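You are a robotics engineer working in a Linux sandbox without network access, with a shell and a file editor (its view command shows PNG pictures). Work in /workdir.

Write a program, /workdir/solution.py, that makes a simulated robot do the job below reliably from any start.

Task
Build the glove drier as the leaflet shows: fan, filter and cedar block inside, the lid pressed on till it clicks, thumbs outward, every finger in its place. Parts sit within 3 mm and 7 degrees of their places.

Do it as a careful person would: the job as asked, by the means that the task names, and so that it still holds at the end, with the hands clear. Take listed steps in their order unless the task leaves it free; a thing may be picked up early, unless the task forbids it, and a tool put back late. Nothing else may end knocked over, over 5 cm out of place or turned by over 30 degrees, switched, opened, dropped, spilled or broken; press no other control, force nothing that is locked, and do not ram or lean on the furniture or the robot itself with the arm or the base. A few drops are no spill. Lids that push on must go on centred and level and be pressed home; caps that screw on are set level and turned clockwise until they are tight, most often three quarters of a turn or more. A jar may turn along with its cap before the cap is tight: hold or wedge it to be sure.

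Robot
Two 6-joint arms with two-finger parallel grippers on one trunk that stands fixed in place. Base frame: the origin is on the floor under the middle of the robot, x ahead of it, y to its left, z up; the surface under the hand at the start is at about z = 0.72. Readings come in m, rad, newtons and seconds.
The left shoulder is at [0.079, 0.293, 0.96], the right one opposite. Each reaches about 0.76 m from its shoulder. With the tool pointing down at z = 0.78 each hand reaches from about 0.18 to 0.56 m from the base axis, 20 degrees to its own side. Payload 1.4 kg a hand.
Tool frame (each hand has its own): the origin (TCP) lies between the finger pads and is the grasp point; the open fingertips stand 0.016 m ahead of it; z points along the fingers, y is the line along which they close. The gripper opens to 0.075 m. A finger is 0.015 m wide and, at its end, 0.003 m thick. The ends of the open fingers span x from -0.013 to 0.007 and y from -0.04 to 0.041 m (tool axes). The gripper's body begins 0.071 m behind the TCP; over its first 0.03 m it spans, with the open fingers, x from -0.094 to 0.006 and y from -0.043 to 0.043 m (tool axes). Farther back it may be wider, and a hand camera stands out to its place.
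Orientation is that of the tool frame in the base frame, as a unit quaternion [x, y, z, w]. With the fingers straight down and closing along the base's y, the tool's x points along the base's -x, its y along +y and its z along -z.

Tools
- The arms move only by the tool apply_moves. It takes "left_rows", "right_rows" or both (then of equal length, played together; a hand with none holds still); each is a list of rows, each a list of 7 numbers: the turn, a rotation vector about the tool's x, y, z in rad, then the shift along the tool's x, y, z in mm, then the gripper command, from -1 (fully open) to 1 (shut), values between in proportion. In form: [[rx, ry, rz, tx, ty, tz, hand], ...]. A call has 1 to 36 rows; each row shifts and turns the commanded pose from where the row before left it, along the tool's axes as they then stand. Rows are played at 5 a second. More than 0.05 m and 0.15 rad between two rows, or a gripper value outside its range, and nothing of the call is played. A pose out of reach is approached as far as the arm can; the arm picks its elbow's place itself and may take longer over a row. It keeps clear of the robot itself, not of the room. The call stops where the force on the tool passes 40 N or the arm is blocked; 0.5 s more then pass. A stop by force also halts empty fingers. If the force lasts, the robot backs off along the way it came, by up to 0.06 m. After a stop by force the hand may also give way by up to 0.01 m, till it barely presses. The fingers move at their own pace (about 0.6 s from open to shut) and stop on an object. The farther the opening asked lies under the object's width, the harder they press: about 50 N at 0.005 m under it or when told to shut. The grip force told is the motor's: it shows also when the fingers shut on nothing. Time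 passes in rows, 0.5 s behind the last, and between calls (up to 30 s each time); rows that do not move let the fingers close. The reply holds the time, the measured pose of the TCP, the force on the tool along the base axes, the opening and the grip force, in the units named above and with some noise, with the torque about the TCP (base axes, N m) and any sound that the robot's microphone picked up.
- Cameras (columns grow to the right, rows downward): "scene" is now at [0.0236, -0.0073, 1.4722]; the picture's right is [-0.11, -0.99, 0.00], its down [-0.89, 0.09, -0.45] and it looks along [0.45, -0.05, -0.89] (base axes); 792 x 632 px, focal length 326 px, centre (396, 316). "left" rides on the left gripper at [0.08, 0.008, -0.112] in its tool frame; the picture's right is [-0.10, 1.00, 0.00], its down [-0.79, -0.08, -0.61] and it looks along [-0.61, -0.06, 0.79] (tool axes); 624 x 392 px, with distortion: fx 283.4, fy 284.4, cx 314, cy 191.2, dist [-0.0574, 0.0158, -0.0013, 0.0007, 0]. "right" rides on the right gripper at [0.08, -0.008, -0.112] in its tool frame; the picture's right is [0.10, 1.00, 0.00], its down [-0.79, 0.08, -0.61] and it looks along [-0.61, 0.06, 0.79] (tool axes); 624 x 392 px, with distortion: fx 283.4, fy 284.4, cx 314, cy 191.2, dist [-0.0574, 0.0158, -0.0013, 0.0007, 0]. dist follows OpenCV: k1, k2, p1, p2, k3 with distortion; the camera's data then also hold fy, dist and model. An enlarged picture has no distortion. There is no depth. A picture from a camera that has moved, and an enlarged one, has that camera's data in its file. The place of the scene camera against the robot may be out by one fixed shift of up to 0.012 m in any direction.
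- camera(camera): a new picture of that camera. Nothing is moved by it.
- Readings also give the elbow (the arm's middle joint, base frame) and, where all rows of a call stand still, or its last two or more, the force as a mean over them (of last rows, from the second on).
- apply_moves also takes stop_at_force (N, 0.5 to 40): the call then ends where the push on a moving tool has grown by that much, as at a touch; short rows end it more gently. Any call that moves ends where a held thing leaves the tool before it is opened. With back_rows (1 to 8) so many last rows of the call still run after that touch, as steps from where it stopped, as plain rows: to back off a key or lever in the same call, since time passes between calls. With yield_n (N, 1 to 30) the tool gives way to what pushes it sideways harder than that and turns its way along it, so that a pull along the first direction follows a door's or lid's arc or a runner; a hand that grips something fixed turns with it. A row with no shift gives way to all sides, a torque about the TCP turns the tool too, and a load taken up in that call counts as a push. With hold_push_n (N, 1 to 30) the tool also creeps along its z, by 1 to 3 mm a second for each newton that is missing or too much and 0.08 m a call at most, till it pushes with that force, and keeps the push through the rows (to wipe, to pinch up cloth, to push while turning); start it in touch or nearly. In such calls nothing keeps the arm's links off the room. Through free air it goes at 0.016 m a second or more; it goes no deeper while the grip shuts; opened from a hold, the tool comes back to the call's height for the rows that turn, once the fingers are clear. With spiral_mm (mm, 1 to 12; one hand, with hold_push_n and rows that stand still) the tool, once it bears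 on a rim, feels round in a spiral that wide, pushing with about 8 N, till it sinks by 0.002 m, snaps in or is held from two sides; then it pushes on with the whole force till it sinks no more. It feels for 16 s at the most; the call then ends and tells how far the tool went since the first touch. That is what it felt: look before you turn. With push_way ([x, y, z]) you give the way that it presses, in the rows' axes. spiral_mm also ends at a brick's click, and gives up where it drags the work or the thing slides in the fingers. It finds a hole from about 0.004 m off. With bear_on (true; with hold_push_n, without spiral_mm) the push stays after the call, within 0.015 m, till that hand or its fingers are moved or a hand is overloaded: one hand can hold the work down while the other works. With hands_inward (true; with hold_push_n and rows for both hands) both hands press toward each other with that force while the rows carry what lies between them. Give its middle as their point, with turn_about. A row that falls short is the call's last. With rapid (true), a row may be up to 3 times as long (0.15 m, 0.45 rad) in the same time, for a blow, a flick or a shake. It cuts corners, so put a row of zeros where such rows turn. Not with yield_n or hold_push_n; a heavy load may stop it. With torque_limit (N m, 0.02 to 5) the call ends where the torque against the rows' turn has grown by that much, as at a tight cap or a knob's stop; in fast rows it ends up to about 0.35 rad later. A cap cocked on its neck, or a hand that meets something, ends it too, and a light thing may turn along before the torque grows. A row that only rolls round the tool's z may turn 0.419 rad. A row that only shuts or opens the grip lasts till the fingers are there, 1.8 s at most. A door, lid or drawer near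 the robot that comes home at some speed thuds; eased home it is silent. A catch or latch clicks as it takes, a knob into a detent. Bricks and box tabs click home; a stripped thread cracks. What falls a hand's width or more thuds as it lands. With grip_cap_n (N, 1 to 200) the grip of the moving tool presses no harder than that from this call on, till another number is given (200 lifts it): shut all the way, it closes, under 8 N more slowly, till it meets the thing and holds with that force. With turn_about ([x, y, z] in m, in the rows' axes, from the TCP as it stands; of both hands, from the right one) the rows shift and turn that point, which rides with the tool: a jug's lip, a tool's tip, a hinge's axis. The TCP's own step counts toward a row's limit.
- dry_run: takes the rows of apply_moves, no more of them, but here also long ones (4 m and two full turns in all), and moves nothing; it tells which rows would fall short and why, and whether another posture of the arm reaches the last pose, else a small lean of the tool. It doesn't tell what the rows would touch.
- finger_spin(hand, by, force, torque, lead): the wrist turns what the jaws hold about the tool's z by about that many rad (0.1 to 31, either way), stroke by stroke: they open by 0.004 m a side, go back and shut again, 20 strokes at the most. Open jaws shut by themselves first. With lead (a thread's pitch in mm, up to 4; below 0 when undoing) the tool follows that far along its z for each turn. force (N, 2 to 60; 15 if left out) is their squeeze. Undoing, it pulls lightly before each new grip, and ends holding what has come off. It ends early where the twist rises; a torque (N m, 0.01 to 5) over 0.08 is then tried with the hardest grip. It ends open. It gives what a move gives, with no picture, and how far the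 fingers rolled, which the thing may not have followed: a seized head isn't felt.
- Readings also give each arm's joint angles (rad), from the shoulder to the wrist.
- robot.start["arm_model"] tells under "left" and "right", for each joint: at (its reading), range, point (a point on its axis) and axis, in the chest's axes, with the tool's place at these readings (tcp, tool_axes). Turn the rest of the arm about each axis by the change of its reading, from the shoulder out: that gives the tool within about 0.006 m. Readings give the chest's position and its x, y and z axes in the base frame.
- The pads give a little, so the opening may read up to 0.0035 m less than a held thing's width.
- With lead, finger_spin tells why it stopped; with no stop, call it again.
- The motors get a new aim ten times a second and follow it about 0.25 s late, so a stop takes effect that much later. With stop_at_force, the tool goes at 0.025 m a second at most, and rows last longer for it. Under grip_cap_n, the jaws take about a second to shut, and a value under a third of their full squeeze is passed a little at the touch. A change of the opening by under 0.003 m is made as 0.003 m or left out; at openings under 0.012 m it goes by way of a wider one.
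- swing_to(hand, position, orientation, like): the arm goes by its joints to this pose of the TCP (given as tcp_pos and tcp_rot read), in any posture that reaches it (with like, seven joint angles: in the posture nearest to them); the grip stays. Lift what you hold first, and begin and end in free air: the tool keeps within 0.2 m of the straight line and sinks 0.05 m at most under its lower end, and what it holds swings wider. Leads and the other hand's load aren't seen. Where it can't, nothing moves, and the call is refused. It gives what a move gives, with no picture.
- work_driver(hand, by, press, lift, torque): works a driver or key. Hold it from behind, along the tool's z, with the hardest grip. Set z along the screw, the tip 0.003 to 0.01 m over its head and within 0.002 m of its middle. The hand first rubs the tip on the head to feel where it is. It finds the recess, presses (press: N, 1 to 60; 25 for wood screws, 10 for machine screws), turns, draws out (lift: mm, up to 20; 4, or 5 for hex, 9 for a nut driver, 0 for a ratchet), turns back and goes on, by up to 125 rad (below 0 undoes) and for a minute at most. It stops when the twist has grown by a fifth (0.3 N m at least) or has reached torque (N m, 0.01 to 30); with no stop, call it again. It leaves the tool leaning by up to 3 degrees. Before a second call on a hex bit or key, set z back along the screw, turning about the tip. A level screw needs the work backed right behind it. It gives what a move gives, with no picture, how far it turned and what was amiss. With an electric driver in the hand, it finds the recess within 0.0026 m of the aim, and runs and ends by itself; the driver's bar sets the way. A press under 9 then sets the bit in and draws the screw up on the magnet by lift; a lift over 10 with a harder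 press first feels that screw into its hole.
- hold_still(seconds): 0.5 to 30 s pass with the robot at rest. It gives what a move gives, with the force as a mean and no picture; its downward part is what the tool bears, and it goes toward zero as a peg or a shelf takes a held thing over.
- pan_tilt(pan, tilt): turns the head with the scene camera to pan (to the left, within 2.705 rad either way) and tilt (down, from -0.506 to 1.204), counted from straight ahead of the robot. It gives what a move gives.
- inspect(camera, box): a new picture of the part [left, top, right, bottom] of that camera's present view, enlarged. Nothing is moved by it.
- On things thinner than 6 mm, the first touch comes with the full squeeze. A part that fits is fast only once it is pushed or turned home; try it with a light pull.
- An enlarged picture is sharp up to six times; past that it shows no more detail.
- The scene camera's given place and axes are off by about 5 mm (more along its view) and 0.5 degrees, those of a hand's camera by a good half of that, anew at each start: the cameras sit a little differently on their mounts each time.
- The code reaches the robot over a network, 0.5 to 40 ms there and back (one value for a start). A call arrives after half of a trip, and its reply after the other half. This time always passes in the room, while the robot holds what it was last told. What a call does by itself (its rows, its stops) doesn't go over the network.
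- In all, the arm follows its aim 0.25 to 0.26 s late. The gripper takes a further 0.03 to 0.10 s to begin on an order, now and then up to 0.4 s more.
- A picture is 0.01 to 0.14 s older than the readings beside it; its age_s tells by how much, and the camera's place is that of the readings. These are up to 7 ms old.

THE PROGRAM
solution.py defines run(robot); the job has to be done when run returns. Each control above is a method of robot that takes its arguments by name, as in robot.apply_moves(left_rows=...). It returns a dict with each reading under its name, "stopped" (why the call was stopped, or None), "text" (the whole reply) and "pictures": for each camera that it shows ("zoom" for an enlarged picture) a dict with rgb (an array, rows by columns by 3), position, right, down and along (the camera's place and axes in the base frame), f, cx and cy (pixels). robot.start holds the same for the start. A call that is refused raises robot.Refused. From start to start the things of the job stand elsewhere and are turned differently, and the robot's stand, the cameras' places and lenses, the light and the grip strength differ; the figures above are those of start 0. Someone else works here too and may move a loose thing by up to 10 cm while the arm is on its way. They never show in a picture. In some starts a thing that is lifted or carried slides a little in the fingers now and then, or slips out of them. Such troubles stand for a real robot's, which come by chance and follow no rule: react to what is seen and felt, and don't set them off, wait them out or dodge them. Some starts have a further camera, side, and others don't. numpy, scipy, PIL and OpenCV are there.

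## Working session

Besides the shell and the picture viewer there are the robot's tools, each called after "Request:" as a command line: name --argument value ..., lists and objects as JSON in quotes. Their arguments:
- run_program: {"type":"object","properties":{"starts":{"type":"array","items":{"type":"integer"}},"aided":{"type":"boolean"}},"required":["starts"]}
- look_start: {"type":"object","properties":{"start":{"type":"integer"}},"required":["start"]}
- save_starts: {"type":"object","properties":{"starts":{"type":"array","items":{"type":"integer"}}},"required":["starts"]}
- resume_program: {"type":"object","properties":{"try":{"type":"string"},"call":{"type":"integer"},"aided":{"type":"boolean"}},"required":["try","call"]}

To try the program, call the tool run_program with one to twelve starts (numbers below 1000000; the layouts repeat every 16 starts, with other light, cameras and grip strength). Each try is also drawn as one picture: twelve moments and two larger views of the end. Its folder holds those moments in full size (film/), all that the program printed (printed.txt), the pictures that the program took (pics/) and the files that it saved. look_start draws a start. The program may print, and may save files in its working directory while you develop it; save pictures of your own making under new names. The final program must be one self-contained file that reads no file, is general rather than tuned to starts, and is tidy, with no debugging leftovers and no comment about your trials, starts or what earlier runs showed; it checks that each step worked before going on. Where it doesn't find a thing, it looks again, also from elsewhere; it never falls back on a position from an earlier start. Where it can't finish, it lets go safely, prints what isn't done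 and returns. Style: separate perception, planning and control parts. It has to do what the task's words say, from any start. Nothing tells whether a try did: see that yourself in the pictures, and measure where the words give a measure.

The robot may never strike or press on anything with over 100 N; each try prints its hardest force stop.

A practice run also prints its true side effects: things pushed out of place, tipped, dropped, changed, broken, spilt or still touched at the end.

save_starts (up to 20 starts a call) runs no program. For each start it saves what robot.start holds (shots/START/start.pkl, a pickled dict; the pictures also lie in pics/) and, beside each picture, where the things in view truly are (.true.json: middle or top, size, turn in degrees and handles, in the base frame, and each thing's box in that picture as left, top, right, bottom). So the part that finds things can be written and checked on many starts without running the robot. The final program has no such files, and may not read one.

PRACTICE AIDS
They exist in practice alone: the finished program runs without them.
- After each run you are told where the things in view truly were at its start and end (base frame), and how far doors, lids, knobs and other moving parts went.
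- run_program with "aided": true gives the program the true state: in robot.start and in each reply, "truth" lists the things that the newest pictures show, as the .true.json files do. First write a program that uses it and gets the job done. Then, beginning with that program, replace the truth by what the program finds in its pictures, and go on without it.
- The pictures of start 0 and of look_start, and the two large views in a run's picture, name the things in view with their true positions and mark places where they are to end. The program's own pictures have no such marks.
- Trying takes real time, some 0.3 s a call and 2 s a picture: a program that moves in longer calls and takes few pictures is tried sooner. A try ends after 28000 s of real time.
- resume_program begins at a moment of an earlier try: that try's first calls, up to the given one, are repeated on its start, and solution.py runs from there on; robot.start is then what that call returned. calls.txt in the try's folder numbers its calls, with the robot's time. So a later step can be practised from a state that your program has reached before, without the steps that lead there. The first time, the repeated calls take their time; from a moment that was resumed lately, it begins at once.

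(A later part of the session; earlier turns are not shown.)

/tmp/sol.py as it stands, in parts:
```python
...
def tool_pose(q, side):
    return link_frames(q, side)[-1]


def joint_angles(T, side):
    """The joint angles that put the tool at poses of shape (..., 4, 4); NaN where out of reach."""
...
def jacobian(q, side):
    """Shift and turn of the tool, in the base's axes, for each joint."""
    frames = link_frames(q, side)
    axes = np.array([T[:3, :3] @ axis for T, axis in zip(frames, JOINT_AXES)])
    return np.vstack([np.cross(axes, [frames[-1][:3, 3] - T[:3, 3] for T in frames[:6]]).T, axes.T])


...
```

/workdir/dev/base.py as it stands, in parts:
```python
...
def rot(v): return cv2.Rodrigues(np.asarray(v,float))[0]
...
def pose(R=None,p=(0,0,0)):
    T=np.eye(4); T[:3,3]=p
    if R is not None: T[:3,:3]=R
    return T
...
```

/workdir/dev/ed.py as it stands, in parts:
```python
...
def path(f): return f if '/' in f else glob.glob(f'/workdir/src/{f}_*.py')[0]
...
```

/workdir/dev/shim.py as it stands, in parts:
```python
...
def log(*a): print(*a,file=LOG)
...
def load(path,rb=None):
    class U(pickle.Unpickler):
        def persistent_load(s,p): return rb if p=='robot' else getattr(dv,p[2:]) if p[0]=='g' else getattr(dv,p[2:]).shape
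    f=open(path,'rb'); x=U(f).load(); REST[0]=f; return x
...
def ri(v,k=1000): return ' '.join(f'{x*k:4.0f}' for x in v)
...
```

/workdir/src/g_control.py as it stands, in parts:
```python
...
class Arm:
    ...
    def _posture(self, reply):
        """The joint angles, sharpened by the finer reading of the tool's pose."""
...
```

```bash
cd /workdir && cat dev/shim.py && cat dev/mk.sh dev/sm.sh dev/tr.sh && cat dev/jl.py dev/jw.py
```

```text
# dev harness: logging, overlay pictures, checkpoints
import sys; sys.path.insert(0,'/workdir/dev')
import dv,os,traceback
from dv import *
LOG=open('log.txt','a',buffering=1) if '/runs/' in os.getcwd() else sys.stdout; RB=[None]
def log(*a): print(*a,file=LOG)
def clock(): return RB[0].last.get('clock',0)
def note2(*a): log(f'!! t={clock():.0f}',*a)
dv.note=note2
TK={'glove drier lid':LID,'glove drier base':BASE,'fan wheel':FAN,'air filter':FILTER,'cedar block':CEDAR,'wrist tube':WRIST_TUBE,'drier palm':PALM,'little finger tube':LITTLE,'medium finger tube':MEDIUM,'long finger tube':LONG,'thumb tube':THUMB}
ORIG={}; PICS=[]; N=[0]; CUR=[None]
def wrap(owner,name):
    def deco(f):
        old=getattr(owner,name); ORIG.setdefault((owner,name),old); setattr(owner,name,lambda *a,**k:f(old,*a,**k))
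    return deco
def r1(v,k=1000): return '['+' '.join(f'{x*k:.1f}' for x in np.atleast_1d(v))+']'
@wrap(Arm,'picture')
def _(old,*a): v=old(*a); PICS.append(v); return v
@wrap(Head,'picture')
def _(old,*a): v=old(*a); PICS.append(v); return v
def vs_truth(p):
    tru=RB[0].last.get('truth'); c=[t for t in tru or [] if TK.get(t['name']) is getattr(p,'kind',0)]
    if not c: return ''
    t=min(c,key=lambda t:norm(t['centre']-p.middle))
    return f"e-t{r1(p.middle-t['centre'])} y{t.get('yaw')} t{t.get('tilt',0)}" if norm(t['centre']-p.middle)<.05 else ''
def state():
    f=CUR[0]
    if f is None or f.arm.held is not f.part: return ''
    D=inv(f.T)@f.part.T@inv(f.visit.symmetry); return f"p{r1(D[:3,3])} r{r1(rotvec(D[:3,:3]),1/DEG)}"
@wrap(dv,'look')
def _(old,world,arm,focus=None,priors=(),head=None):
    PICS.clear(); T0=arm.tool.T; p=priors[0].frame if priors else None; L0=p and p.local
    os.makedirs('lk',exist_ok=True); c0=sum(bool(l[2].get('pictures')) for l in RB[0].log); dump((world,arm,focus,priors,head,CUR[0] and CUR[0].part is p and getattr(CUR[0],'seat',None)),RB[0],f'lk/{N[0]+1:03d}.pkl',light=True)
    r=old(world,arm,focus,priors,head); N[0]+=1
    pickle.dump(([(c0+k,v.f,v.centre) for k,v in enumerate(PICS)],RB[0].last.get('truth'),sys._getframe(2).f_code.co_qualname,sys._getframe(3).f_code.co_qualname),open(f'lk/{N[0]:03d}.pkl','ab'))
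    os.makedirs('ov',exist_ok=True); tr=[world.mat]+world.parts
    ims=[draw(v,tr,world.bodies()+arm.hand()+arm.limbs,most=160) for v in PICS]; show(sheet([cv2.resize(i,None,fx=388/i.shape[0],fy=388/i.shape[0],interpolation=cv2.INTER_AREA) for i in ims],3),f'ov/{N[0]:03d}.jpg')
    a=np.array(list(r.values())); d=twist(T0,arm.tool.T)
    log(f'   [{N[0]}] tool {norm(d[:3])*1e3:.1f}/{norm(d[3:])/DEG:.1f} ag {a[:,0]@a[:,1]/a[:,1].sum():.2f}',*([f'{r[p][0]:.2f}/{r[p][1]:.0f} d {norm(twist(L0,p.local)[:3])*1e3:.1f}/{norm(twist(L0,p.local)[3:])/DEG:.1f}',state(),vs_truth(p)] if p else []))
    return r
@wrap(Placing,'approach')
def _(old,s): CUR[0]=s; return old(s)
@wrap(Arm,'push')
def _(old,s,way,force,rows,**k):
    before=state(); n=len(RB[0].log); r=old(s,way,force,rows,**k); rep=RB[0].log[n][2]
    log('  ','spiral' if k else 'push',force,before,'->',state(),rep[s.name+'_wrist_force'],s.heard,(rep['stopped'] or '')[:50] if k and 'sank' not in (rep['stopped'] or '') else ''); return r
@wrap(Builder,'choose')
def _(old,s,seat):
    t=time.process_time(); part,leg=old(s,seat); g=leg[0].grasp.T
    log(f'== {seat.name} t={clock():.0f} {part.name}@{r1(part.middle)} {leg[0].arm.name} z{r1(g[:3,2],1)} y{r1(g[:3,1],1)}','' if leg[1] is None else 'STOP'+r1(leg[1][:3,3])+r1(leg[1][2,:3],1),f'cpu {time.process_time()-t:.0f}'); return part,leg
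@wrap(Fitting,'check')
def _(old,s):
    T=s.seat.T
    try: old(s)
    finally: log('   seated',r1(np.array(s.seat.misfit(s.part))*[1,1,1e-3/DEG]*(2 if s.seat.part else 1)))
@wrap(Workplace,'_look_closer')
def _(old,s,spot,instead=None):
    if clock()>LIMIT[0]: raise Done()
    known=list(s.world.parts); r=old(s,spot,instead); new=[p for p in s.world.parts if p not in known]
    log('  closer',r1(spot),instead and instead.name,'->',*[f'{p.name}{"?"*int(p.doubtful)} {p.merit:.2f} {r1(p.middle)} tilt {np.arccos(p.T[2,2])/DEG:.0f} {vs_truth(p)}' for p in new])
    show(draw(r.view,s.world.parts,s.world.bodies(),most=160),f'ov/{N[0]:03d}c.jpg'); return r
@wrap(Survey,'confirms')
def _(old,s,part,earlier):
    r=old(s,part,earlier); ra,se=s.rate(part)
    if not r or (ra<.5 and se>.3): log('  confirms',part.name,r,round(ra,2),round(se,2))
    return r
@wrap(Builder,'take_stock')
def _(old,s):
    CUR[0]=None; k=len(s.steps)-len(s.left_to_do())
    if k!=getattr(s,'ck',-1): s.ck=k; checkpoint(s,RB[0],k)
    if k>=STOP[0] or clock()>LIMIT[0]: raise Done()
    try: old(s)
    finally:
        o=s.place.overview; px=o.view.project(carry(s.world.mat.T,box((-.3,.26),.62,(0,0)))); lo=np.maximum(px.min(0),0).astype(int); hi=px.max(0).astype(int)
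        show(draw(o.view,s.world.parts,s.world.bodies(),gamma=1,most=100)[lo[1]:hi[1],lo[0]:hi[0]],f'ov/{N[0]:03d}s.jpg')
@wrap(Builder,'free_hands')
def _(old,s):
    TROUBLES[0]-=1
    if TROUBLES[0]<0: raise Done()
    old(s)
LIMIT=[9e9]; STOP=[99]; TROUBLES=[99]
class Done(Exception): pass
@wrap(Survey,'find')
def _(old,s,wanted,*a):
    if s.witness and KEEP[0]: os.makedirs('ov',exist_ok=True); dump((s,list(wanted)),RB[0],f'ov/{N[0]:03d}c.pkl')
    return old(s,wanted,*a)
KEEP=[0]
def checkpoint(b,rb,tag):
    dump((b,rb.first,rb.offset+len(rb.log)-1),rb,f'ck_{tag}.pkl')
    print(tag,rb.offset+len(rb.log)-1,file=open('ck.txt','a'))
def dump(x,rb,name,light=False):
    class P(pickle.Pickler):
        def persistent_id(s,o):
            if o is rb: return 'robot'
            if isinstance(o,View): o._blurred={}
            if light and (isinstance(o,np.ndarray) and o.dtype==np.uint8 and o.ndim==3 or isinstance(o,(Survey,Workplace))): return 'robot'
            if light and isinstance(o,Shape): o._skins={} if o.reach>.3 else o._skins
            if isinstance(o,(Kind,Shape)):
                for k,v in vars(dv).items():
                    if v is o: return 'g:'+k
                    if isinstance(v,Kind) and v.shape is o: return 's:'+k
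    with open(name,'wb') as f: P(f).dump(x)
def load(path,rb=None):
    class U(pickle.Unpickler):
        def persistent_load(s,p): return rb if p=='robot' else getattr(dv,p[2:]) if p[0]=='g' else getattr(dv,p[2:]).shape
    f=open(path,'rb'); x=U(f).load(); REST[0]=f; return x
REST=[None]
def restore(rb,path):
    b,first,call=load(path,rb)
    for x in b.steps: x.__dict__.setdefault('presses',0); x.__dict__.setdefault('clicked',False)
    for x in b.arms: x.heard=''
    b.__dict__.setdefault('errands',6)
    if rb: rb.start=rb.first=first; rb.offset=call
    return b
def main(robot,resume=None,stop=99,troubles=99,then=None,limit=2400,keep=0):
    LIMIT[0]=limit; KEEP[0]=keep
    rb=RB[0]=B.Rec(robot); rb.first=robot.start; rb.offset=0; STOP[0]=stop; TROUBLES[0]=troubles; t=time.time()
    try:
        if resume:
            b=restore(rb,'/workdir/runs/'+resume); os.makedirs('ov',exist_ok=True)
            then(b) if then else b.carry_on()
        else: dv.run(rb)
    except Done: pass
    except Exception: log(traceback.format_exc()); print(traceback.format_exc()[-500:])
    log(f'END t={clock():.0f} real {time.time()-t:.0f} cpu {time.process_time():.0f}',{k:(n,round(x)) for k,(n,x) in B.TIMES.items()}); rb.save()
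JL=[None]
def jlog(*a):
    if LOG is not sys.stdout:
        JL[0]=JL[0] or open('joints.txt','a',buffering=1); print(*a,file=JL[0])
def ri(v,k=1000): return ' '.join(f'{x*k:4.0f}' for x in v)
@wrap(Arm,'nudge')
def _(old,s,step):
    q=s.q; old(s,step); jlog(f'{clock():.0f} step',ri(step),'|lead',ri(s.aim-q-s.bias),'|went',ri(s.q-q))
@wrap(Arm,'settle')
def _(old,s,tool,point,*a,**k):
    m=lambda:ri(carry(s.tool.T,point)-carry(tool,point))+f' {norm(twist(tool,s.tool.T)[3:])/DEG:.1f}'
    m0=m(); n=len(RB[0].log); r=old(s,tool,point,*a,**k); jlog(f'{clock():.0f} SETTLE {s.name[0]} {int(r)} n {len(RB[0].log)-n} q2 {s.q[2]:.2f} from',m0,'to',m(),'fr',ri(s.friction(s.q)),'bias',ri(s.bias)); return r
@wrap(Arm,'bear')
def _(old,s,*a):
    old(s,*a); log('   bear',state(),s.reply[s.name+'_wrist_force'],s.reply[s.name+'_moment'],s.reply.get('heard') or '')
#!/bin/bash
# dev solution: mk.sh "resume=...,stop=..."
printf "import sys; sys.path.insert(0,'/workdir/dev')\nfrom shim import *\ndef run(robot): main(robot,$1)\n" > /workdir/solution.py
#!/bin/bash
# short summary of runs: sm.sh 026 [width of trouble lines]
for d in /workdir/runs/$1_start*; do echo "$(basename $d): done $(tail -1 $d/ck.txt | cut -d' ' -f1) spirals $(grep -c spiral $d/log.txt) stops $(grep -c STOP $d/log.txt) closer $(grep -c '  closer' $d/log.txt) $(grep END $d/log.txt | cut -c1-32)"; grep -E '^!!|Error' $d/log.txt | cut -c3-${2:-110} | head -${3:-14}; done
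#!/bin/bash
# context of the n-th trouble: tr.sh RUN pattern [before] [after] [nth]
f=/workdir/runs/$1/log.txt; n=$(grep -nE "$2" $f | sed -n "${5:-1}p" | cut -d: -f1); sed -n "$((n-${3:-8}>0?n-${3:-8}:1)),$((n+${4:-1}))p" $f | cut -c1-175 | sed 's/^ *//'; echo ---
from dv import *
def joints(run,h):
    L=B.getlog(run); s=SIDES[h]
    class R: start=dict(L[0][2],pictures={h:L[0][2]['pictures'][h]})
    a=Arm(R,h); C=tool_pose(a.q,s); out=[]
    for i,(n,k,r) in enumerate(L):
        if n=='apply_moves' and h+'_rows' in k and 'clock' in r:
            for row in k[h+'_rows']: C=C@pose(rot(row[:3]),np.array(row[3:6])/1000)
            out.append((i,r['clock'],len(k[h+'_rows']),joint_angles(C,s),a._posture(r),r))
    return out
if __name__=='__main__':
    O=joints(int(sys.argv[1]),sys.argv[2]); t0,t1=float(sys.argv[3]),float(sys.argv[4])
    for (i,t,n,c,q,r),p in zip(O[1:],O):
        if t0<=t<=t1: print(f'{t:.1f} {n:2d} dc',*(f'{v:4d}' for v in ((c-p[3])*1000).round().astype(int)),'| dq',*(f'{v:4d}' for v in ((q-p[4])*1000).round().astype(int)),'| c-q',*(f'{v:4d}' for v in ((c-q)*1000).round().astype(int)))
from jl import *
def table(run,h):
    O=joints(run,h); K=np.array([78,78,82,11,11,11.]); out=[]
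    for (i,t,n,c,q,r) in O:
        w=np.r_[r[h+'_wrist_force'],r[h+'_moment']]; out.append((t,n,c,q,-jacobian(q,SIDES[h]).T@w/K))
    return out
if __name__=='__main__':
    for t,n,c,q,l in table(int(sys.argv[1]),sys.argv[2]):
        if float(sys.argv[3])<=t<=float(sys.argv[4]): print(f'{t:.1f} {n:2d} q3 {q[2]:.2f} c-q',*(f'{v:4d}' for v in ((c-q)*1000).round().astype(int)),'| tau/K',*(f'{v:4d}' for v in (l*1000).round().astype(int)),'| diff',*(f'{v:4d}' for v in ((l-c+q)*1000).round().astype(int)))
```

```bash
cd /workdir && cat src/c_kinematics.py && ls runs/031_start62 && dev/sm.sh 031 160 14
```

```text
# ======================================================================================
# The arms' kinematics
# ======================================================================================

SIDES = {"left": 1, "right": -1}
JOINT_RANGE = np.array([[-2.58, 2.58], [-1.53, 2.05], [.035, 3.05], [-1.535, 1.535], [.035, 3.1], [-2.059, 2.059]])
UPPER_ARM, FOREARM, WRIST, HAND = .264, (.245, .06), .074, np.array([.044, 0, .1663])
DOWNWARD = np.diag([-1., 1, -1])
JOINT_AXES = np.array([Z, Y, Y, Y, -X, Z])
LINKS = [shift(.06, 0, .96), pose(None, (.02, 0, 0)), pose(rot(-Y * np.pi / 2), (0, 0, UPPER_ARM)),
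         pose(rot(-Y * np.pi / 2), (FOREARM[0], 0, FOREARM[1])), pose(rot(X * np.pi / 2), (0, 0, -WRIST)),
         pose(DOWNWARD)]
LINK_MASSES = [(1, (0, 0, .13), 1.2), (2, (.12, 0, .05), .9), (3, (0, 0, -.04), .45), (4, (0, 0, -.02), .4),
               (5, (.005, 0, .07), .6)]


def turns(axis, angles):
    """Poses that turn about one axis by each of the angles."""
    K = np.zeros((4, 4))
    K[:3, :3] = np.cross(np.eye(3), axis)
    angles = np.asarray(angles)[..., None, None]
    return np.eye(4) + np.sin(angles) * K + (1 - np.cos(angles)) * (K @ K)


def link_frames(q, side):
    """The frames of the six links and of the tool, for joint angles of shape (..., 6)."""
    T, frames = shift(0, .3 * side, 0), []
    for joint, (link, axis) in enumerate(zip(LINKS, JOINT_AXES)):
        T = T @ link @ turns(axis, q[..., joint])
        frames.append(T)
    return frames + [T @ pose(None, HAND)]


def tool_pose(q, side):
    return link_frames(q, side)[-1]


def joint_angles(T, side):
    """The joint angles that put the tool at poses of shape (..., 4, 4); NaN where out of reach."""
    wrist = T[..., :3, 3] - T[..., :3, :3] @ HAND - (.06, .3 * side, .96)
    q1 = np.arctan2(wrist[..., 1], wrist[..., 0])
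    R = turns(Z, -q1) @ T
    q5 = np.arccos(np.clip(R[..., 1, 2], -1, 1))
    pitch = np.arctan2(-R[..., 0, 2], -R[..., 2, 2])
    out = np.hypot(wrist[..., 0], wrist[..., 1]) - .02 + WRIST * np.sin(pitch)
    up = wrist[..., 2] + WRIST * np.cos(pitch)
    a, b, d = UPPER_ARM, np.hypot(*FOREARM), np.hypot(out, up)
    with np.errstate(invalid="ignore"):
        q2 = np.arctan2(out, up) - np.arccos((a * a + d * d - b * b) / (2 * a * d))
        q3 = np.pi - np.arccos((a * a + b * b - d * d) / (2 * a * b)) + np.arctan2(FOREARM[1], FOREARM[0])
    roll = DOWNWARD @ (turns(X, q5 - np.pi / 2) @ turns(Y, -pitch) @ R)[..., :3, :3]
    return np.stack([q1, q2, q3, pitch - q2 - q3 + np.pi, q5, np.arctan2(roll[..., 1, 0], roll[..., 0, 0])], -1)


def joint_room(q):
    """How far, in rad, a posture is from the joints' ends, a stretched elbow and a locked wrist."""
    low, high = JOINT_RANGE[:, 0] + [0, 0, .36, 0, .2, 0], JOINT_RANGE[:, 1] - [0, 0, .1, 0, .2, 0]
    return np.nan_to_num(np.minimum(q - low, high - q).min(-1), nan=-1)


def jacobian(q, side):
    """Shift and turn of the tool, in the base's axes, for each joint."""
    frames = link_frames(q, side)
    axes = np.array([T[:3, :3] @ axis for T, axis in zip(frames, JOINT_AXES)])
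    return np.vstack([np.cross(axes, [frames[-1][:3, 3] - T[:3, 3] for T in frames[:6]]).T, axes.T])


def gravity_torques(q, side):
    """Rough torques of the arm's weight about its joints."""
    frames, torques = link_frames(q, side), np.zeros(q.shape)
    for link, centre, mass in LINK_MASSES:
        weight_at = (frames[link] @ np.r_[centre, 1])[..., :3]
        for joint, T in enumerate(frames[:link + 1]):
            moment = np.cross(weight_at - T[..., :3, 3], -9.81 * mass * Z)
            torques[..., joint] += (moment * (T[..., :3, :3] @ JOINT_AXES[joint])).sum(-1)
    return torques


class Calibration:
    """Where an arm's tool truly is for given joint readings: a Kalman filter fed by the hand's camera.

    The state is in six groups of six: the arm's mount, each joint's offset, sag and backlash, the
    tool's mount, and what is left over near the present posture.
    """

    MOUNT, OFFSET, SAG, BACKLASH, TOOL, REST = (slice(6 * k, 6 * k + 6) for k in range(6))
    SPREAD = np.r_[[12 * MM] * 3, [.012] * 3, [.035] * 6, 0, .002, .002, .012, .012, .012, [.0008] * 6,
                   [1.5 * MM] * 3, [.006] * 3, [.7 * MM] * 3, [.003] * 3]
    PIVOT = shift(.4, 0, .75)

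    def __init__(self, side, q):
        self.side, self.q, self.slack = side, q, np.zeros(6)
        self.x, self.P = np.zeros(36), np.diag(self.SPREAD ** 2)
        self.x[self.BACKLASH] = -.0012

    def _mount(self):
        return twisted(self.PIVOT, self.x[self.MOUNT]) @ inv(self.PIVOT)

    def _tool(self):
        return twisted(np.eye(4), self.x[self.TOOL] + self.x[self.REST])

    def _bend(self, q):
        return self.x[self.OFFSET] + self.x[self.SAG] * gravity_torques(q, self.side) + self.x[self.BACKLASH] * self.slack

    def frames(self, q):
        """The true frames of the links and the tool, for readings of shape (..., 6)."""
        mount = self._mount()
        frames = [mount @ T for T in link_frames(q + self._bend(q), self.side)]
        return frames[:6] + [frames[6] @ self._tool()]

    def pose(self, q):
        return self.frames(q)[-1]

    def readings(self, T):
        """The joint readings at which the tool truly stands at the poses T; NaN where out of reach."""
        true = joint_angles(inv(self._mount()) @ T @ inv(self._tool()), self.side)
        return true - self._bend(true - self.x[self.OFFSET])

    def advance(self, q):
        """The joints have moved on to q."""
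        step, self.q = q - self.q, q
        self.slack = np.clip(self.slack + step / .002, -1, 1)
        kept = np.ones(36)
        kept[self.REST] = np.exp(-norm(step) / .5)
        self.x *= kept
        self.P = self.P * np.outer(kept, kept) + np.diag((1 - kept ** 2 + 2e-5 * norm(step)) * self.SPREAD ** 2)

    def _slope(self):
        T = self.pose(self.q)
        to_tool = np.kron(np.eye(2), T[:3, :3].T)
        mount = np.eye(6)
        mount[:3, 3:] = np.cross(np.eye(3), T[:3, 3] - self.PIVOT[:3, 3]).T
        J = to_tool @ jacobian(self.q + self._bend(self.q), self.side)
        return np.hstack([to_tool @ mount, J, J * gravity_torques(self.q, self.side), J * self.slack, np.eye(6), np.eye(6)])

    def covariance(self):
        """Of the tool's pose, in its own axes."""
        H = self._slope()
        return H @ self.P @ H.T

    def learn(self, T, covariance):
        """Take in the tool's pose as fitted to pictures, starting from this filter's own belief."""
        H, before = self._slope(), self.covariance()
        gain = self.P @ H.T @ np.linalg.inv(before)
        for _ in range(2):
            self.x += gain @ twist(self.pose(self.q), T)
        self.P -= gain @ (before - covariance) @ gain.T
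        self.P[self.REST, self.REST] += np.diag(self.SPREAD[self.REST] ** 2) * .1
calls.txt
ck.txt
ck_0.pkl
ck_1.pkl
ck_10.pkl
ck_11.pkl
ck_12.pkl
ck_13.pkl
ck_14.pkl
ck_15.pkl
ck_16.pkl
ck_17.pkl
ck_18.pkl
ck_2.pkl
ck_3.pkl
ck_4.pkl
ck_5.pkl
ck_6.pkl
ck_7.pkl
ck_8.pkl
ck_9.pkl
film
film.png
log.pkl
log.txt
ov
pics
printed.txt
re
solution.py
031_start54: done 1 spirals 1 stops 0 closer 3 END t=714 real 1225 cpu 115 {'ap
 t=104 cedar block: the right arm was stopped: stopped in row 7 (right hand): the held thing left the tool; the commanded pose is now the measured one
 t=229 filter: the filter doesn't sit right
 t=251 filter: no clear way for the right arm
 t=330 filter: the filter doesn't sit right
 t=395 filter: the filter doesn't sit right
 t=562 filter: the filter doesn't sit right
 t=589 filter: no clear way for the left arm
 t=602 the filter isn't where it was
 t=621 filter: the drier isn't seen where it was
 t=714 filter: the filter doesn't sit right
031_start56: done 16 spirals 5 stops 0 closer 28 END t=1360 real 2207 cpu 266 {'a
 t=145 cedar block: the cedar block doesn't sit right
 t=416 left wrist tube: the left wrist tube doesn't sit right
 t=999 right index finger: the right index finger has shifted in the fingers
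 t=1004 freeing the right hand: there is nowhere to put the medium finger as it is held
 t=1009 freeing the right hand: there is nowhere to put the medium finger as it is held
 t=1018 the thumb isn't where it was
 t=1018 the little finger isn't where it was
 t=1018 the medium finger isn't where it was
 t=1063 no closer look: no hand can look there
 t=1138 no closer look: no hand can look there
 t=1207 right thumb: the thumb stands otherwise than was thought
 t=1360 right index finger: no hand can get at the medium finger
 t=1360 right index finger: no hand can get at the medium finger
 t=1360 right index finger: no hand can get at the medium finger
031_start62: done 18 spirals 13 stops 1 closer 3 END t=1336 real 2371 cpu 221 {'a
 t=273 lid: the right arm was stopped: stopped in row 6 (right hand): the held thing left the tool; the commanded pose is now the measured one
 t=376 left wrist tube: the hand stays 12 mm short of the wrist tube
 t=988 right thumb: the hand stays 9 mm short of the thumb
 t=1336 the glove drier is built
031_start64: done 18 spirals 5 stops 3 closer 3 END t=1415 real 2302 cpu 285 {'a
 t=340 filter: the drier isn't seen where it was
 t=1336 right middle finger: the right middle finger has shifted in the fingers
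 t=1415 the glove drier is built
```

```bash
cd /workdir && ls runs/031_start62/re; f=runs/031_start62/re/joints.txt; ls runs/031_start*/re/joints.txt; for s in 54 56 62 64; do f=runs/031_start$s/re/joints.txt; [ -f $f ] && echo $s $(grep -c SETTLE $f) fail $(grep 'SETTLE . 0' $f | wc -l) nudges $(grep -c step $f); done; awk '$1>=362 && $1<=378' runs/031_start62/re/joints.txt | cut -c1-150
```

```text
ck.txt
ck_0.pkl
ck_1.pkl
ck_10.pkl
ck_11.pkl
ck_12.pkl
ck_13.pkl
ck_14.pkl
ck_15.pkl
ck_16.pkl
ck_17.pkl
ck_18.pkl
ck_2.pkl
ck_3.pkl
ck_4.pkl
ck_5.pkl
ck_6.pkl
ck_7.pkl
ck_8.pkl
ck_9.pkl
lk
log.pkl
log.txt
ovls: cannot access 'runs/031_start*/re/joints.txt': No such file or directory
awk: fatal: cannot open file `runs/031_start62/re/joints.txt' for reading: No such file or directory
```

```bash
cd /workdir && find . -name joints.txt | head; cat dev/replay.py; cat dev/base.py | head -70; cat dev/calls.py
```

```text
# rerun a recorded try offline (same code => same calls), regenerating log/dumps in runs/RUN/re/
import sys,os,pickle,cv2,glob
d='/workdir/runs/'+sys.argv[1]; os.makedirs(d+'/re',exist_ok=True); os.chdir(d+'/re'); open('log.txt','w')
sys.path.insert(0,'/workdir/dev')
from shim import *
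import shim
L=pickle.load(open(d+'/log.pkl','rb'))
NUM=sorted({int(f.split('/')[-1].split('_')[0]) for f in glob.glob(d+'/pics/*.png')}); ORD=np.cumsum([bool(l[2].get('pictures')) for l in L])-1
def full(n):
    r=dict(L[n][2])
    if r.get('pictures'): r['pictures']={c:dict(p,rgb=cv2.imread(f'{d}/pics/{NUM[ORD[n]]:03d}_{c}.png')[...,::-1].copy()) for c,p in r['pictures'].items()}
    return r
class R:
    class Refused(Exception): pass
    def __init__(s): s.n=0; s.start=full(0)
    def __getattr__(s,name):
        def f(**k):
            s.n+=1
            if s.n>=len(L) or L[s.n][0]!=name: print('diverged',s.n); raise Done()
            if 'refused' in L[s.n][2]: raise s.Refused(L[s.n][2]['refused'])
            return full(s.n)
        return f
shim.show=lambda *a:0; shim.draw=lambda v,*a,**k:v.image
main(R())
import numpy as np, cv2, pickle, json, time
from scipy.spatial.transform import Rotation
np.set_printoptions(precision=4,suppress=True,linewidth=170)
def unit(v):
    v=np.asarray(v,float); return v/np.linalg.norm(v,axis=-1,keepdims=True)
def rot(v): return cv2.Rodrigues(np.asarray(v,float))[0]
def rotvec(R): return Rotation.from_matrix(R).as_rotvec()
def pose(R=None,p=(0,0,0)):
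    T=np.eye(4); T[:3,3]=p
    if R is not None: T[:3,:3]=R
    return T
def inv(T): return pose(T[:3,:3].T,-T[:3,:3].T@T[:3,3])
def ap(T,P): return np.asarray(P)@T[:3,:3].T+T[:3,3]
def rx(a): return rot([a,0,0])
def ry(a): return rot([0,a,0])
def rz(a): return rot([0,0,a])
DOWN=np.diag([-1.,1,-1])
SIDE={'left':1,'right':-1}
LIM=np.array([[-2.58,2.58],[-1.53,2.05],[.035,3.05],[-1.535,1.535],[.035,3.1],[-2.059,2.059]])
def q_of(r,h):
    q=np.delete(np.array(r[h+'_joint angles'],float),2)
    if h=='left': q[[0,4,5]]*=-1; q[4]+=np.pi
    return q
def q_to(q,h):
    q=np.array(q,float)
    if h=='left': q[[0,4,5]]*=-1; q[4]+=np.pi
    return np.insert(q,2,0).tolist()
def tcp_of(r,h): return pose(Rotation.from_quat(r[h+'_tcp_rot']).as_matrix(),r[h+'_tcp_pos'])
def frames(q,h):
    T=pose(rz(q[0]),(.06,.3*SIDE[h],.96)); F=[T]
    for R,p in ((ry(q[1]),(.02,0,0)),(ry(q[2]-np.pi/2),(0,0,.264)),(ry(q[3]-np.pi/2),(.245,0,.06)),(rx(np.pi/2-q[4]),(0,0,-.074)),(DOWN@rz(q[5]),(0,0,0)),(None,(.044,0,.1663))):
        T=T@pose(R,p); F.append(T)
    return F
AX=np.array([[0,0,1.],[0,1,0],[0,1,0],[0,1,0],[-1,0,0],[0,0,1]])
def fk(q,h): return frames(q,h)[-1]
def jac(q,h):
    F=frames(q,h); J=np.zeros((6,6))
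    for i in range(6):
        a=F[i][:3,:3]@AX[i]; J[:3,i]=np.cross(a,F[6][:3,3]-F[i][:3,3]); J[3:,i]=a
    return J
def ik(T,h):
    W=ap(T,(-.044,0,-.1663))-(.06,.3*SIDE[h],.96)
    q1=np.arctan2(W[1],W[0]); R=rz(-q1)@T[:3,:3]; z=R[:,2]
    q5=np.pi/2-np.arcsin(np.clip(z[1],-1,1)); pitch=np.arctan2(-z[0],-z[2])
    x=np.hypot(W[0],W[1])-.02+.074*np.sin(pitch); y=W[2]+.074*np.cos(pitch)
    a,b,d=.264,np.hypot(.245,.06),np.hypot(x,y)
    if d>=a+b or d<.03: return None
    q2=np.arctan2(x,y)-np.arccos((a*a+d*d-b*b)/(2*a*d))
    q3=np.pi-np.arccos((a*a+b*b-d*d)/(2*a*b))+np.arctan2(.06,.245)
    q4=pitch-q2-q3+np.pi
    M=(ry(pitch)@rx(np.pi/2-q5)@DOWN).T@R
    q=np.array([q1,q2,q3,q4,q5,np.arctan2(M[1,0],M[0,0])])
    return q if (q>LIM[:,0]).all() and (q<LIM[:,1]).all() else None
def tool(p,yaw=0,tilt=0,side=0): return pose(rz(yaw)@ry(-tilt)@rx(side)@DOWN,p)
class View:
    def __init__(s,d,img=None):
        R=np.array([d['right'],d['down'],d['along']],float).T; u,_,vt=np.linalg.svd(R)
        s.T=pose(u@vt,d['position']); s.f=d['f']; s.c=np.array([d['cx']-.5,d['cy']-.5]); s.img=d['rgb'] if img is None else img
    def proj(s,P):
        Q=ap(inv(s.T),P); return s.f*Q[...,:2]/Q[...,2:]+s.c
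    def ray(s,uv):
        uv=(np.asarray(uv,float)-s.c)/s.f
        return np.concatenate([uv,np.ones(uv.shape[:-1]+(1,))],-1)@s.T[:3,:3].T
    def at_z(s,uv,z):
        d=s.ray(uv); return s.T[:3,3]+d*((z-s.T[2,3])/d[...,2:])
def load(run,n,cam='zoom'):
    import glob
    d=glob.glob(f'/workdir/runs/{run:03d}_*')[0] if isinstance(run,int) else run
    return View(json.load(open(f'{d}/pics/{n:03d}_{cam}.json')),cv2.imread(f'{d}/pics/{n:03d}_{cam}.png')[...,::-1].copy())
TIMES={}
# calls.py RUN t0 t1: the arm calls in that span
import sys; sys.path.insert(0,'/workdir/dev')
from shim import *
L=pickle.load(open(f'/workdir/runs/{sys.argv[1]}/log.pkl','rb')); t0,t1=map(float,sys.argv[2:4]); t=0
for n,(name,k,r) in enumerate(L):
    t=r.get('clock',t)
    if t0<=t<=t1 and name in('apply_moves','swing_to'):
        h=k.get('hand') or ('left' if 'left_rows' in k else 'right'); rows=np.array(k.get(h+'_rows',[[0]*7]))
        print(n,f'{t:.1f}',h[0],len(rows),'d',r1(rows[:,3:6].sum(0),1),'p',r1(r[h+'_tcp_pos']),'F',r[h+'_wrist_force'],'w',r[h+'_width'],*([r[h+'_joint angles']] if len(sys.argv)>4 else []),(r['stopped'] or '')[:60],r.get('heard') or '')
```

```bash
cd /workdir && grep -n "def getlog" -A8 dev/base.py; cat > dev/jt.py <<'E'
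# joint table: jt.py RUN hand t0 t1
import sys; sys.path.insert(0,'/workdir/dev')
from shim import *
K=Arm.STIFFNESS
def table(run,h):
    L=pickle.load(open(f'/workdir/runs/{run}/log.pkl','rb')); s=SIDES[h]
    a=Arm.__new__(Arm); a.name=h; a.side=s
    q=a._posture(L[0][2]); C=tool_pose(q,s); out=[]
    for i,(n,k,r) in enumerate(L):
        if 'clock' not in r: continue
        if n=='swing_to' and k['hand']==h: C=pose(Rotation.from_quat(k['orientation']).as_matrix(),k['position']); rows=0
        elif n=='apply_moves' and h+'_rows' in k:
            for row in k[h+'_rows']: C=C@pose(rot(row[:3]),np.array(row[3:6])/1000)
            rows=len(k[h+'_rows'])*(-1 if 'hold_push_n' in k or r['stopped'] else 1)
        else: continue
        q=a._posture(r); w=np.r_[r[h+'_wrist_force'],r[h+'_moment']]
        out.append((r['clock'],rows,joint_angles(C,s),q,-jacobian(q,s).T@w/K,r[h+'_width']))
    return out
if __name__=='__main__':
    O=table(*sys.argv[1:3]); t0,t1=map(float,sys.argv[3:5])
    for (t,n,c,q,l,w),p in zip(O[1:],O):
        if t0<=t<=t1: print(f'{t:.1f} {n:2d} q3 {q[2]:.2f} lead0',ri(c-p[3]),'|went',ri(q-p[3]),'|c-q',ri(c-q),'|tau/K',ri(l))
E
cd dev; python jt.py 031_start62 left 358 378
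```

```text
85:def getlog(run):
86-    import glob
87-    return pickle.load(open(glob.glob(f'/workdir/runs/{run:03d}_*')[0]+'/log.pkl','rb'))
88-def rows_between(Ts,g):
89-    rows=[]
90-    for A,B in zip(Ts,Ts[1:]):
91-        D=inv(A)@B; rows.append([*map(float,rotvec(D[:3,:3])),*map(float,D[:3,3]*1000),g])
92-    return rows
93-def interp(A,B,n):
363.1 15 q3 1.47 lead0 -296  873  -85 -849  -56 -396 |went -290  871 -121 -834  -58 -384 |c-q   -7    3   36  -16    1  -12 |tau/K    5   10    7   10  -15    1
364.9  4 q3 1.48 lead0  -14   35   52  -78   -7  -21 |went   -1   33    5  -55   -0   -2 |c-q  -13    2   47  -23   -7  -19 |tau/K    1    8    5   10   -2   -4
365.6  1 q3 1.46 lead0    1   -4   -1   36   30    1 |went    5   -1  -18   26    7    2 |c-q   -4   -3   17    9   23   -2 |tau/K    4   -4  -12  -63   -9   -1
366.4  1 q3 1.44 lead0    1   -4   -1   31   35    1 |went    1    0  -17   27    5    0 |c-q    0   -4   17    4   30    1 |tau/K   -2   -9  -15  -72   11   -0
367.1  1 q3 1.48 lead0  -15  -46   81  -75  -17    1 |went   -6   -2   35  -35  -11    1 |c-q   -9  -43   46  -41   -6    0 |tau/K    0    2   10   61   -3    1
369.4  7 q3 1.48 lead0  -12   77   23  -96   -8  -18 |went   -0   66    1  -74   -8   -2 |c-q  -12   10   23  -22    0  -16 |tau/K   -7    3   -4  -39   17  -11
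370.1  1 q3 1.47 lead0    1   -5   -1    9   26    1 |went    4   -1  -13    7    4    2 |c-q   -3   -5   12    2   22   -1 |tau/K   -1   -1   -8  -51    4    2
371.1  1 q3 1.45 lead0    1   18   -1   19   37    1 |went    2    5  -14   15   15   -0 |c-q   -0   13   13    4   21    1 |tau/K    4   -2  -11  -64   -6    3
372.1  1 q3 1.45 lead0  -12  -36   47  -43  -16    1 |went   -4   -0   -3  -11  -14    0 |c-q   -8  -36   50  -33   -1    0 |tau/K    3    1   10   59  -12    4
372.8  1 q3 1.45 lead0  -13  -38   52  -35    3    1 |went   -2   -0    3   -9    1    0 |c-q  -11  -38   48  -26    2    1 |tau/K    1    4   13   70   -9    5
373.5  1 q3 1.45 lead0  -13  -40   50  -28    3    1 |went   -1   -1    2   -1   -0   -0 |c-q  -12  -39   49  -27    3    1 |tau/K    2    7   11   50   -6    3
374.3  1 q3 1.45 lead0  -14  -41   51  -29    3    1 |went   -0   -0    0    0    0   -0 |c-q  -14  -41   51  -29    3    1 |tau/K    1    1    9   55   -3    4
375.0  1 q3 1.46 lead0  -16  -43   53  -31    3    1 |went   -0   -0    8   -5    0    0 |c-q  -16  -43   44  -26    3    0 |tau/K    4    2   12   71  -10   -0
375.7  1 q3 1.43 lead0    1   -5   -1   33   31    1 |went    6    2  -28   32    7   -0 |c-q   -5   -7   27    1   24    1 |tau/K   -3   -6  -12  -61   13   -2
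377.9  8 q3 1.43 lead0   -8 -136   42   87    6  -14 |went   -2  -87   -0   84   -1   -2 |c-q   -5  -49   42    2    8  -12 |tau/K    1    7   19  107   -4    2
```

```bash
cd /workdir/dev && cat > /tmp/a.py <<'E'
import sys; sys.path.insert(0,'/workdir/dev')
from jt import *
run=sys.argv[1]
L=pickle.load(open(f'/workdir/runs/{run}/log.pkl','rb'))
for h in ('left','right'):
    s=SIDES[h]; rest=np.array([.3*s,-.1,1.6,1.45,np.pi/2,.3*s])
    O=table(run,h); print(h)
    for t,n,c,q,l,w in O:
        if np.abs(q-rest).max()<.1 or n<=0: print(f'  {t:.0f} {n:2d}',ri(c-q),'park' if n>0 else '') if (n>0 or t<500) else 0
E
python /tmp/a.py 031_start62 | head -70
```

```text
left
  2  7   -1  -11  -19   15    9   -7 park
  39 15    2  -12  -20   14    9  -15 park
  77 20    7   -7    6   13   13  -15 park
  235 -3   -4  -11   -3   42    1   -2 
  236  0    0    0    0   -0   -0    0 
  241 -10   -3  -32    9   -6    2  -11 
  242  0   -1    1   -0   -2    0   -0 
  251 20   15  -10   16    5   16   16 park
  381 14   20  -21   25   14   24   29 park
  429 -3   -4  -19    7   25    2    2 
  429  0    1    0    0   -1   -0    0 
  434 -10   -7  -25   -0    6   -2   11 
  435  0   -2    1    1   -3   -0    2 
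  443 18    9  -17   17   10   -9  -11 park
  531 23   13   -8  -22   11   13   -7 park
  602 18    4  -11   14    5  -12  -13 park
  749 22   13  -17   12   11   12   17 park
  794 17    8  -14   10   11   11   11 park
  856 22   16  -17   13    9  -11   21 park
  920 14    2   -6    7   10   12    6 park
  967 18   10   -7    9    7   -9   -8 park
right
  5 10   -4  -16   13  -14    9  -12 park
  66 14   11  -16   -4   14   -8   14 park
  120 -10    1  -36   13   -6   11    5 
  121  0    2    2    1   -3    2    1 
  130 19   -3  -22   21   10  -13   -7 park
  182 -10    6   15   10    3  -10  -10 
  183  0    2    3    1   -3   -2   -0 
  191 15   -3  -11   10   12    8   -5 park
  272 -7    7  -33   -4   17   -1    1 
  273  0   -2   -1    0   -1   -0   -1 
  283 24   -6  -13  -19   12   12   12 park
  343 -3    3    0   26  -14  -20    1 
  343  0   -2    3    0   -2    2   -1 
  350 -10   -0  127   67   -4  -40    2 
  350  0    1   13    9   -4   -3   -0 
  359 17  -11  -15    9   12   10    0 park
  484 -10   -1  -12   21   -4   18   -6 
  485  0    2    2    1   -5    2    1 
  494 21   -2  -10  -17    9   13   -8 park
  702 23   -9  -22  -11   11   12  -11 park
  995 22  -11  -30   10   18   -2    4 park
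  1040 23  -14  -38   -7   13   18  -20 park
  1115 22   -1  -18   17    6   12   -5 park
  1216 21  -10  -16   13    8    9  -15 park
  1284 15  -11  -14   14    6    8    6 park
  1336 17   -4  -11    3   16   16   12 park
```

```bash
cd /workdir && cat dev/slips.py; grep -l "left the tool" runs/*/log.txt; for r in 031_start54 031_start62; do dev/tr.sh $r "left the tool" 3 4; done; cd dev; python calls.py 031_start54 98 106; python calls.py 031_start62 264 275
```

```text
# true motion of parts in the fingers between held looks: slips.py glob
import sys; sys.path.insert(0,'/workdir/dev')
from lk import *
for d in sorted(glob.glob('/workdir/runs/'+sys.argv[1])):
    prev=None; out=[]
    for l in looks(d.split('/')[-1]):
        t=l.held and l.true(l.part); b=l.world.all_of(BASE)[0]; tb=l.true(b)
        if not (t and tb): prev=None; continue
        p=carry(inv(l.arm.tool.T),t['centre']+(b.middle-tb['centre'])*[1,1,0])
        if prev and norm((p-prev[0])[::2])>.003: out.append(f"{l.tag[-3:]} {l.part.name[:5]} {l.c2.split('.')[-1][:5]} {r1(p-prev[0])} t{prev[1]}>{t['tilt']};")
        prev=p,t['tilt']
    print(d[-11:],*out)
runs/031_start54/log.txt
runs/031_start62/log.txt
[11] tool 1.0/0.3 ag 0.75 0.95/292 d 0.3/0.3  e-t[-3.5 -1.6 -0.3] y-66.0 t0
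[12] tool 0.5/0.2 ag 0.78 0.95/292 d 0.3/0.3  e-t[-3.5 -1.8 -0.2] y-66.0 t0
[13] tool 1.2/0.1 ag 0.69 0.66/246 d 0.9/1.2  e-t[-3.6 -2.1 0.4] y-66.0 t0
!! t=104 cedar block: the right arm was stopped: stopped in row 7 (right hand): the held thing left the tool; the commanded pose is now the measured one
[14] tool 0.7/0.2 ag 0.87
closer [436.6 -188.7 741.0] cedar block -> cedar block 0.92 [436.0 -189.1 741.0] tilt 0 e-t[-4.0 -2.1 -0.0] y-60.0 t0
== cedar block t=118 cedar block@[436.0 -189.1 741.0] right z[0.5 0.0 -0.9] y[0.0 1.0 0.0]  cpu 3
[15] tool 0.9/0.3 ag 0.75 0.94/320 d 1.2/0.5  e-t[-3.0 -2.1 -0.5] y-60.0 t0
---
== lid t=251 lid@[264.2 -50.1 744.6] right z[-0.1 0.1 -1.0] y[-0.7 -0.7 0.0]  cpu 0
[34] tool 0.9/0.1 ag 0.86 0.90/320 d 0.4/0.3  
[35] tool 0.1/0.1 ag 0.82 0.91/320 d 0.3/0.1  
!! t=273 lid: the right arm was stopped: stopped in row 6 (right hand): the held thing left the tool; the commanded pose is now the measured one
[36] tool 0.6/0.3 ag 0.87
closer [265.8 -48.2 744.6] lid -> lid 0.89 [265.8 -49.4 744.6] tilt 0 
== lid t=288 lid@[265.8 -49.4 744.6] right z[0.0 0.1 -1.0] y[-1.0 0.0 0.0]  cpu 0
[37] tool 0.9/0.2 ag 0.85 0.85/320 d 1.0/0.2  
---
62 99.2 r 7 d [-20.0 2.5 -30.3] p [429.6 -207.8 773.1] F [-0.3, -0.2, -2.8] w 0.0291  
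66 103.0 r 32 d [-88.9 189.9 32.3] p [438.3 -159.8 833.0] F [-0.8, -0.7, 0.5] w 0.0 stopped in row 7 (right hand): the held thing left the tool; 
67 103.8 r 1 d [0.0 0.0 0.0] p [438.4 -159.9 833.0] F [0.3, -0.5, -0.3] w 0.0  
68 104.7 r 2 d [0.0 0.0 0.0] p [438.4 -159.9 833.0] F [-0.2, 0.3, 0.9] w 0.0  
69 105.8 r 2 d [0.0 0.0 0.0] p [438.5 -160.0 833.0] F [0.6, 0.4, 0.2] w 0.015  
238 264.6 r 1 d [-2.3 0.0 -0.6] p [261.9 -53.0 759.8] F [-1.6, -1.9, 0.5] w 0.0462  
239 265.3 r 1 d [-3.3 -6.2 -5.4] p [262.1 -52.5 760.1] F [-0.8, -0.6, 0.5] w 0.0462  
240 266.0 r 1 d [-0.1 2.6 -0.4] p [262.4 -51.5 761.0] F [-1.7, -2.2, -0.4] w 0.0462  
241 266.7 r 1 d [1.1 4.6 5.7] p [261.4 -50.2 761.3] F [-0.5, -1.6, 1.4] w 0.0462  
242 267.5 r 1 d [-0.5 0.3 0.2] p [260.5 -50.9 760.2] F [-1.1, -2.0, 1.0] w 0.0462  
243 268.2 r 1 d [-3.5 -6.9 -8.2] p [260.1 -51.0 759.4] F [2.1, 1.8, -0.1] w 0.0462  
244 268.9 r 1 d [5.9 1.9 2.4] p [261.3 -51.6 760.5] F [-1.5, -1.1, -0.4] w 0.0462  
245 270.1 r 2 d [0.0 0.0 0.0] p [261.1 -52.2 760.6] F [-1.7, -1.0, -0.7] w 0.0271  
246 270.8 r 1 d [0.0 0.0 0.0] p [261.2 -52.2 760.6] F [-0.7, -1.0, -0.6] w 0.0271  
247 272.3 r 7 d [-6.0 -8.9 -34.3] p [263.3 -50.2 784.3] F [-0.3, -0.2, -2.6] w 0.0 stopped in row 6 (right hand): the held thing left the tool; 
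248 273.0 r 1 d [0.0 0.0 0.0] p [262.9 -50.2 784.1] F [0.1, 0.3, 0.1] w 0.0  
249 274.0 r 2 d [0.0 0.0 0.0] p [262.9 -50.2 784.1] F [0.4, -0.1, -0.3] w 0.0  
```

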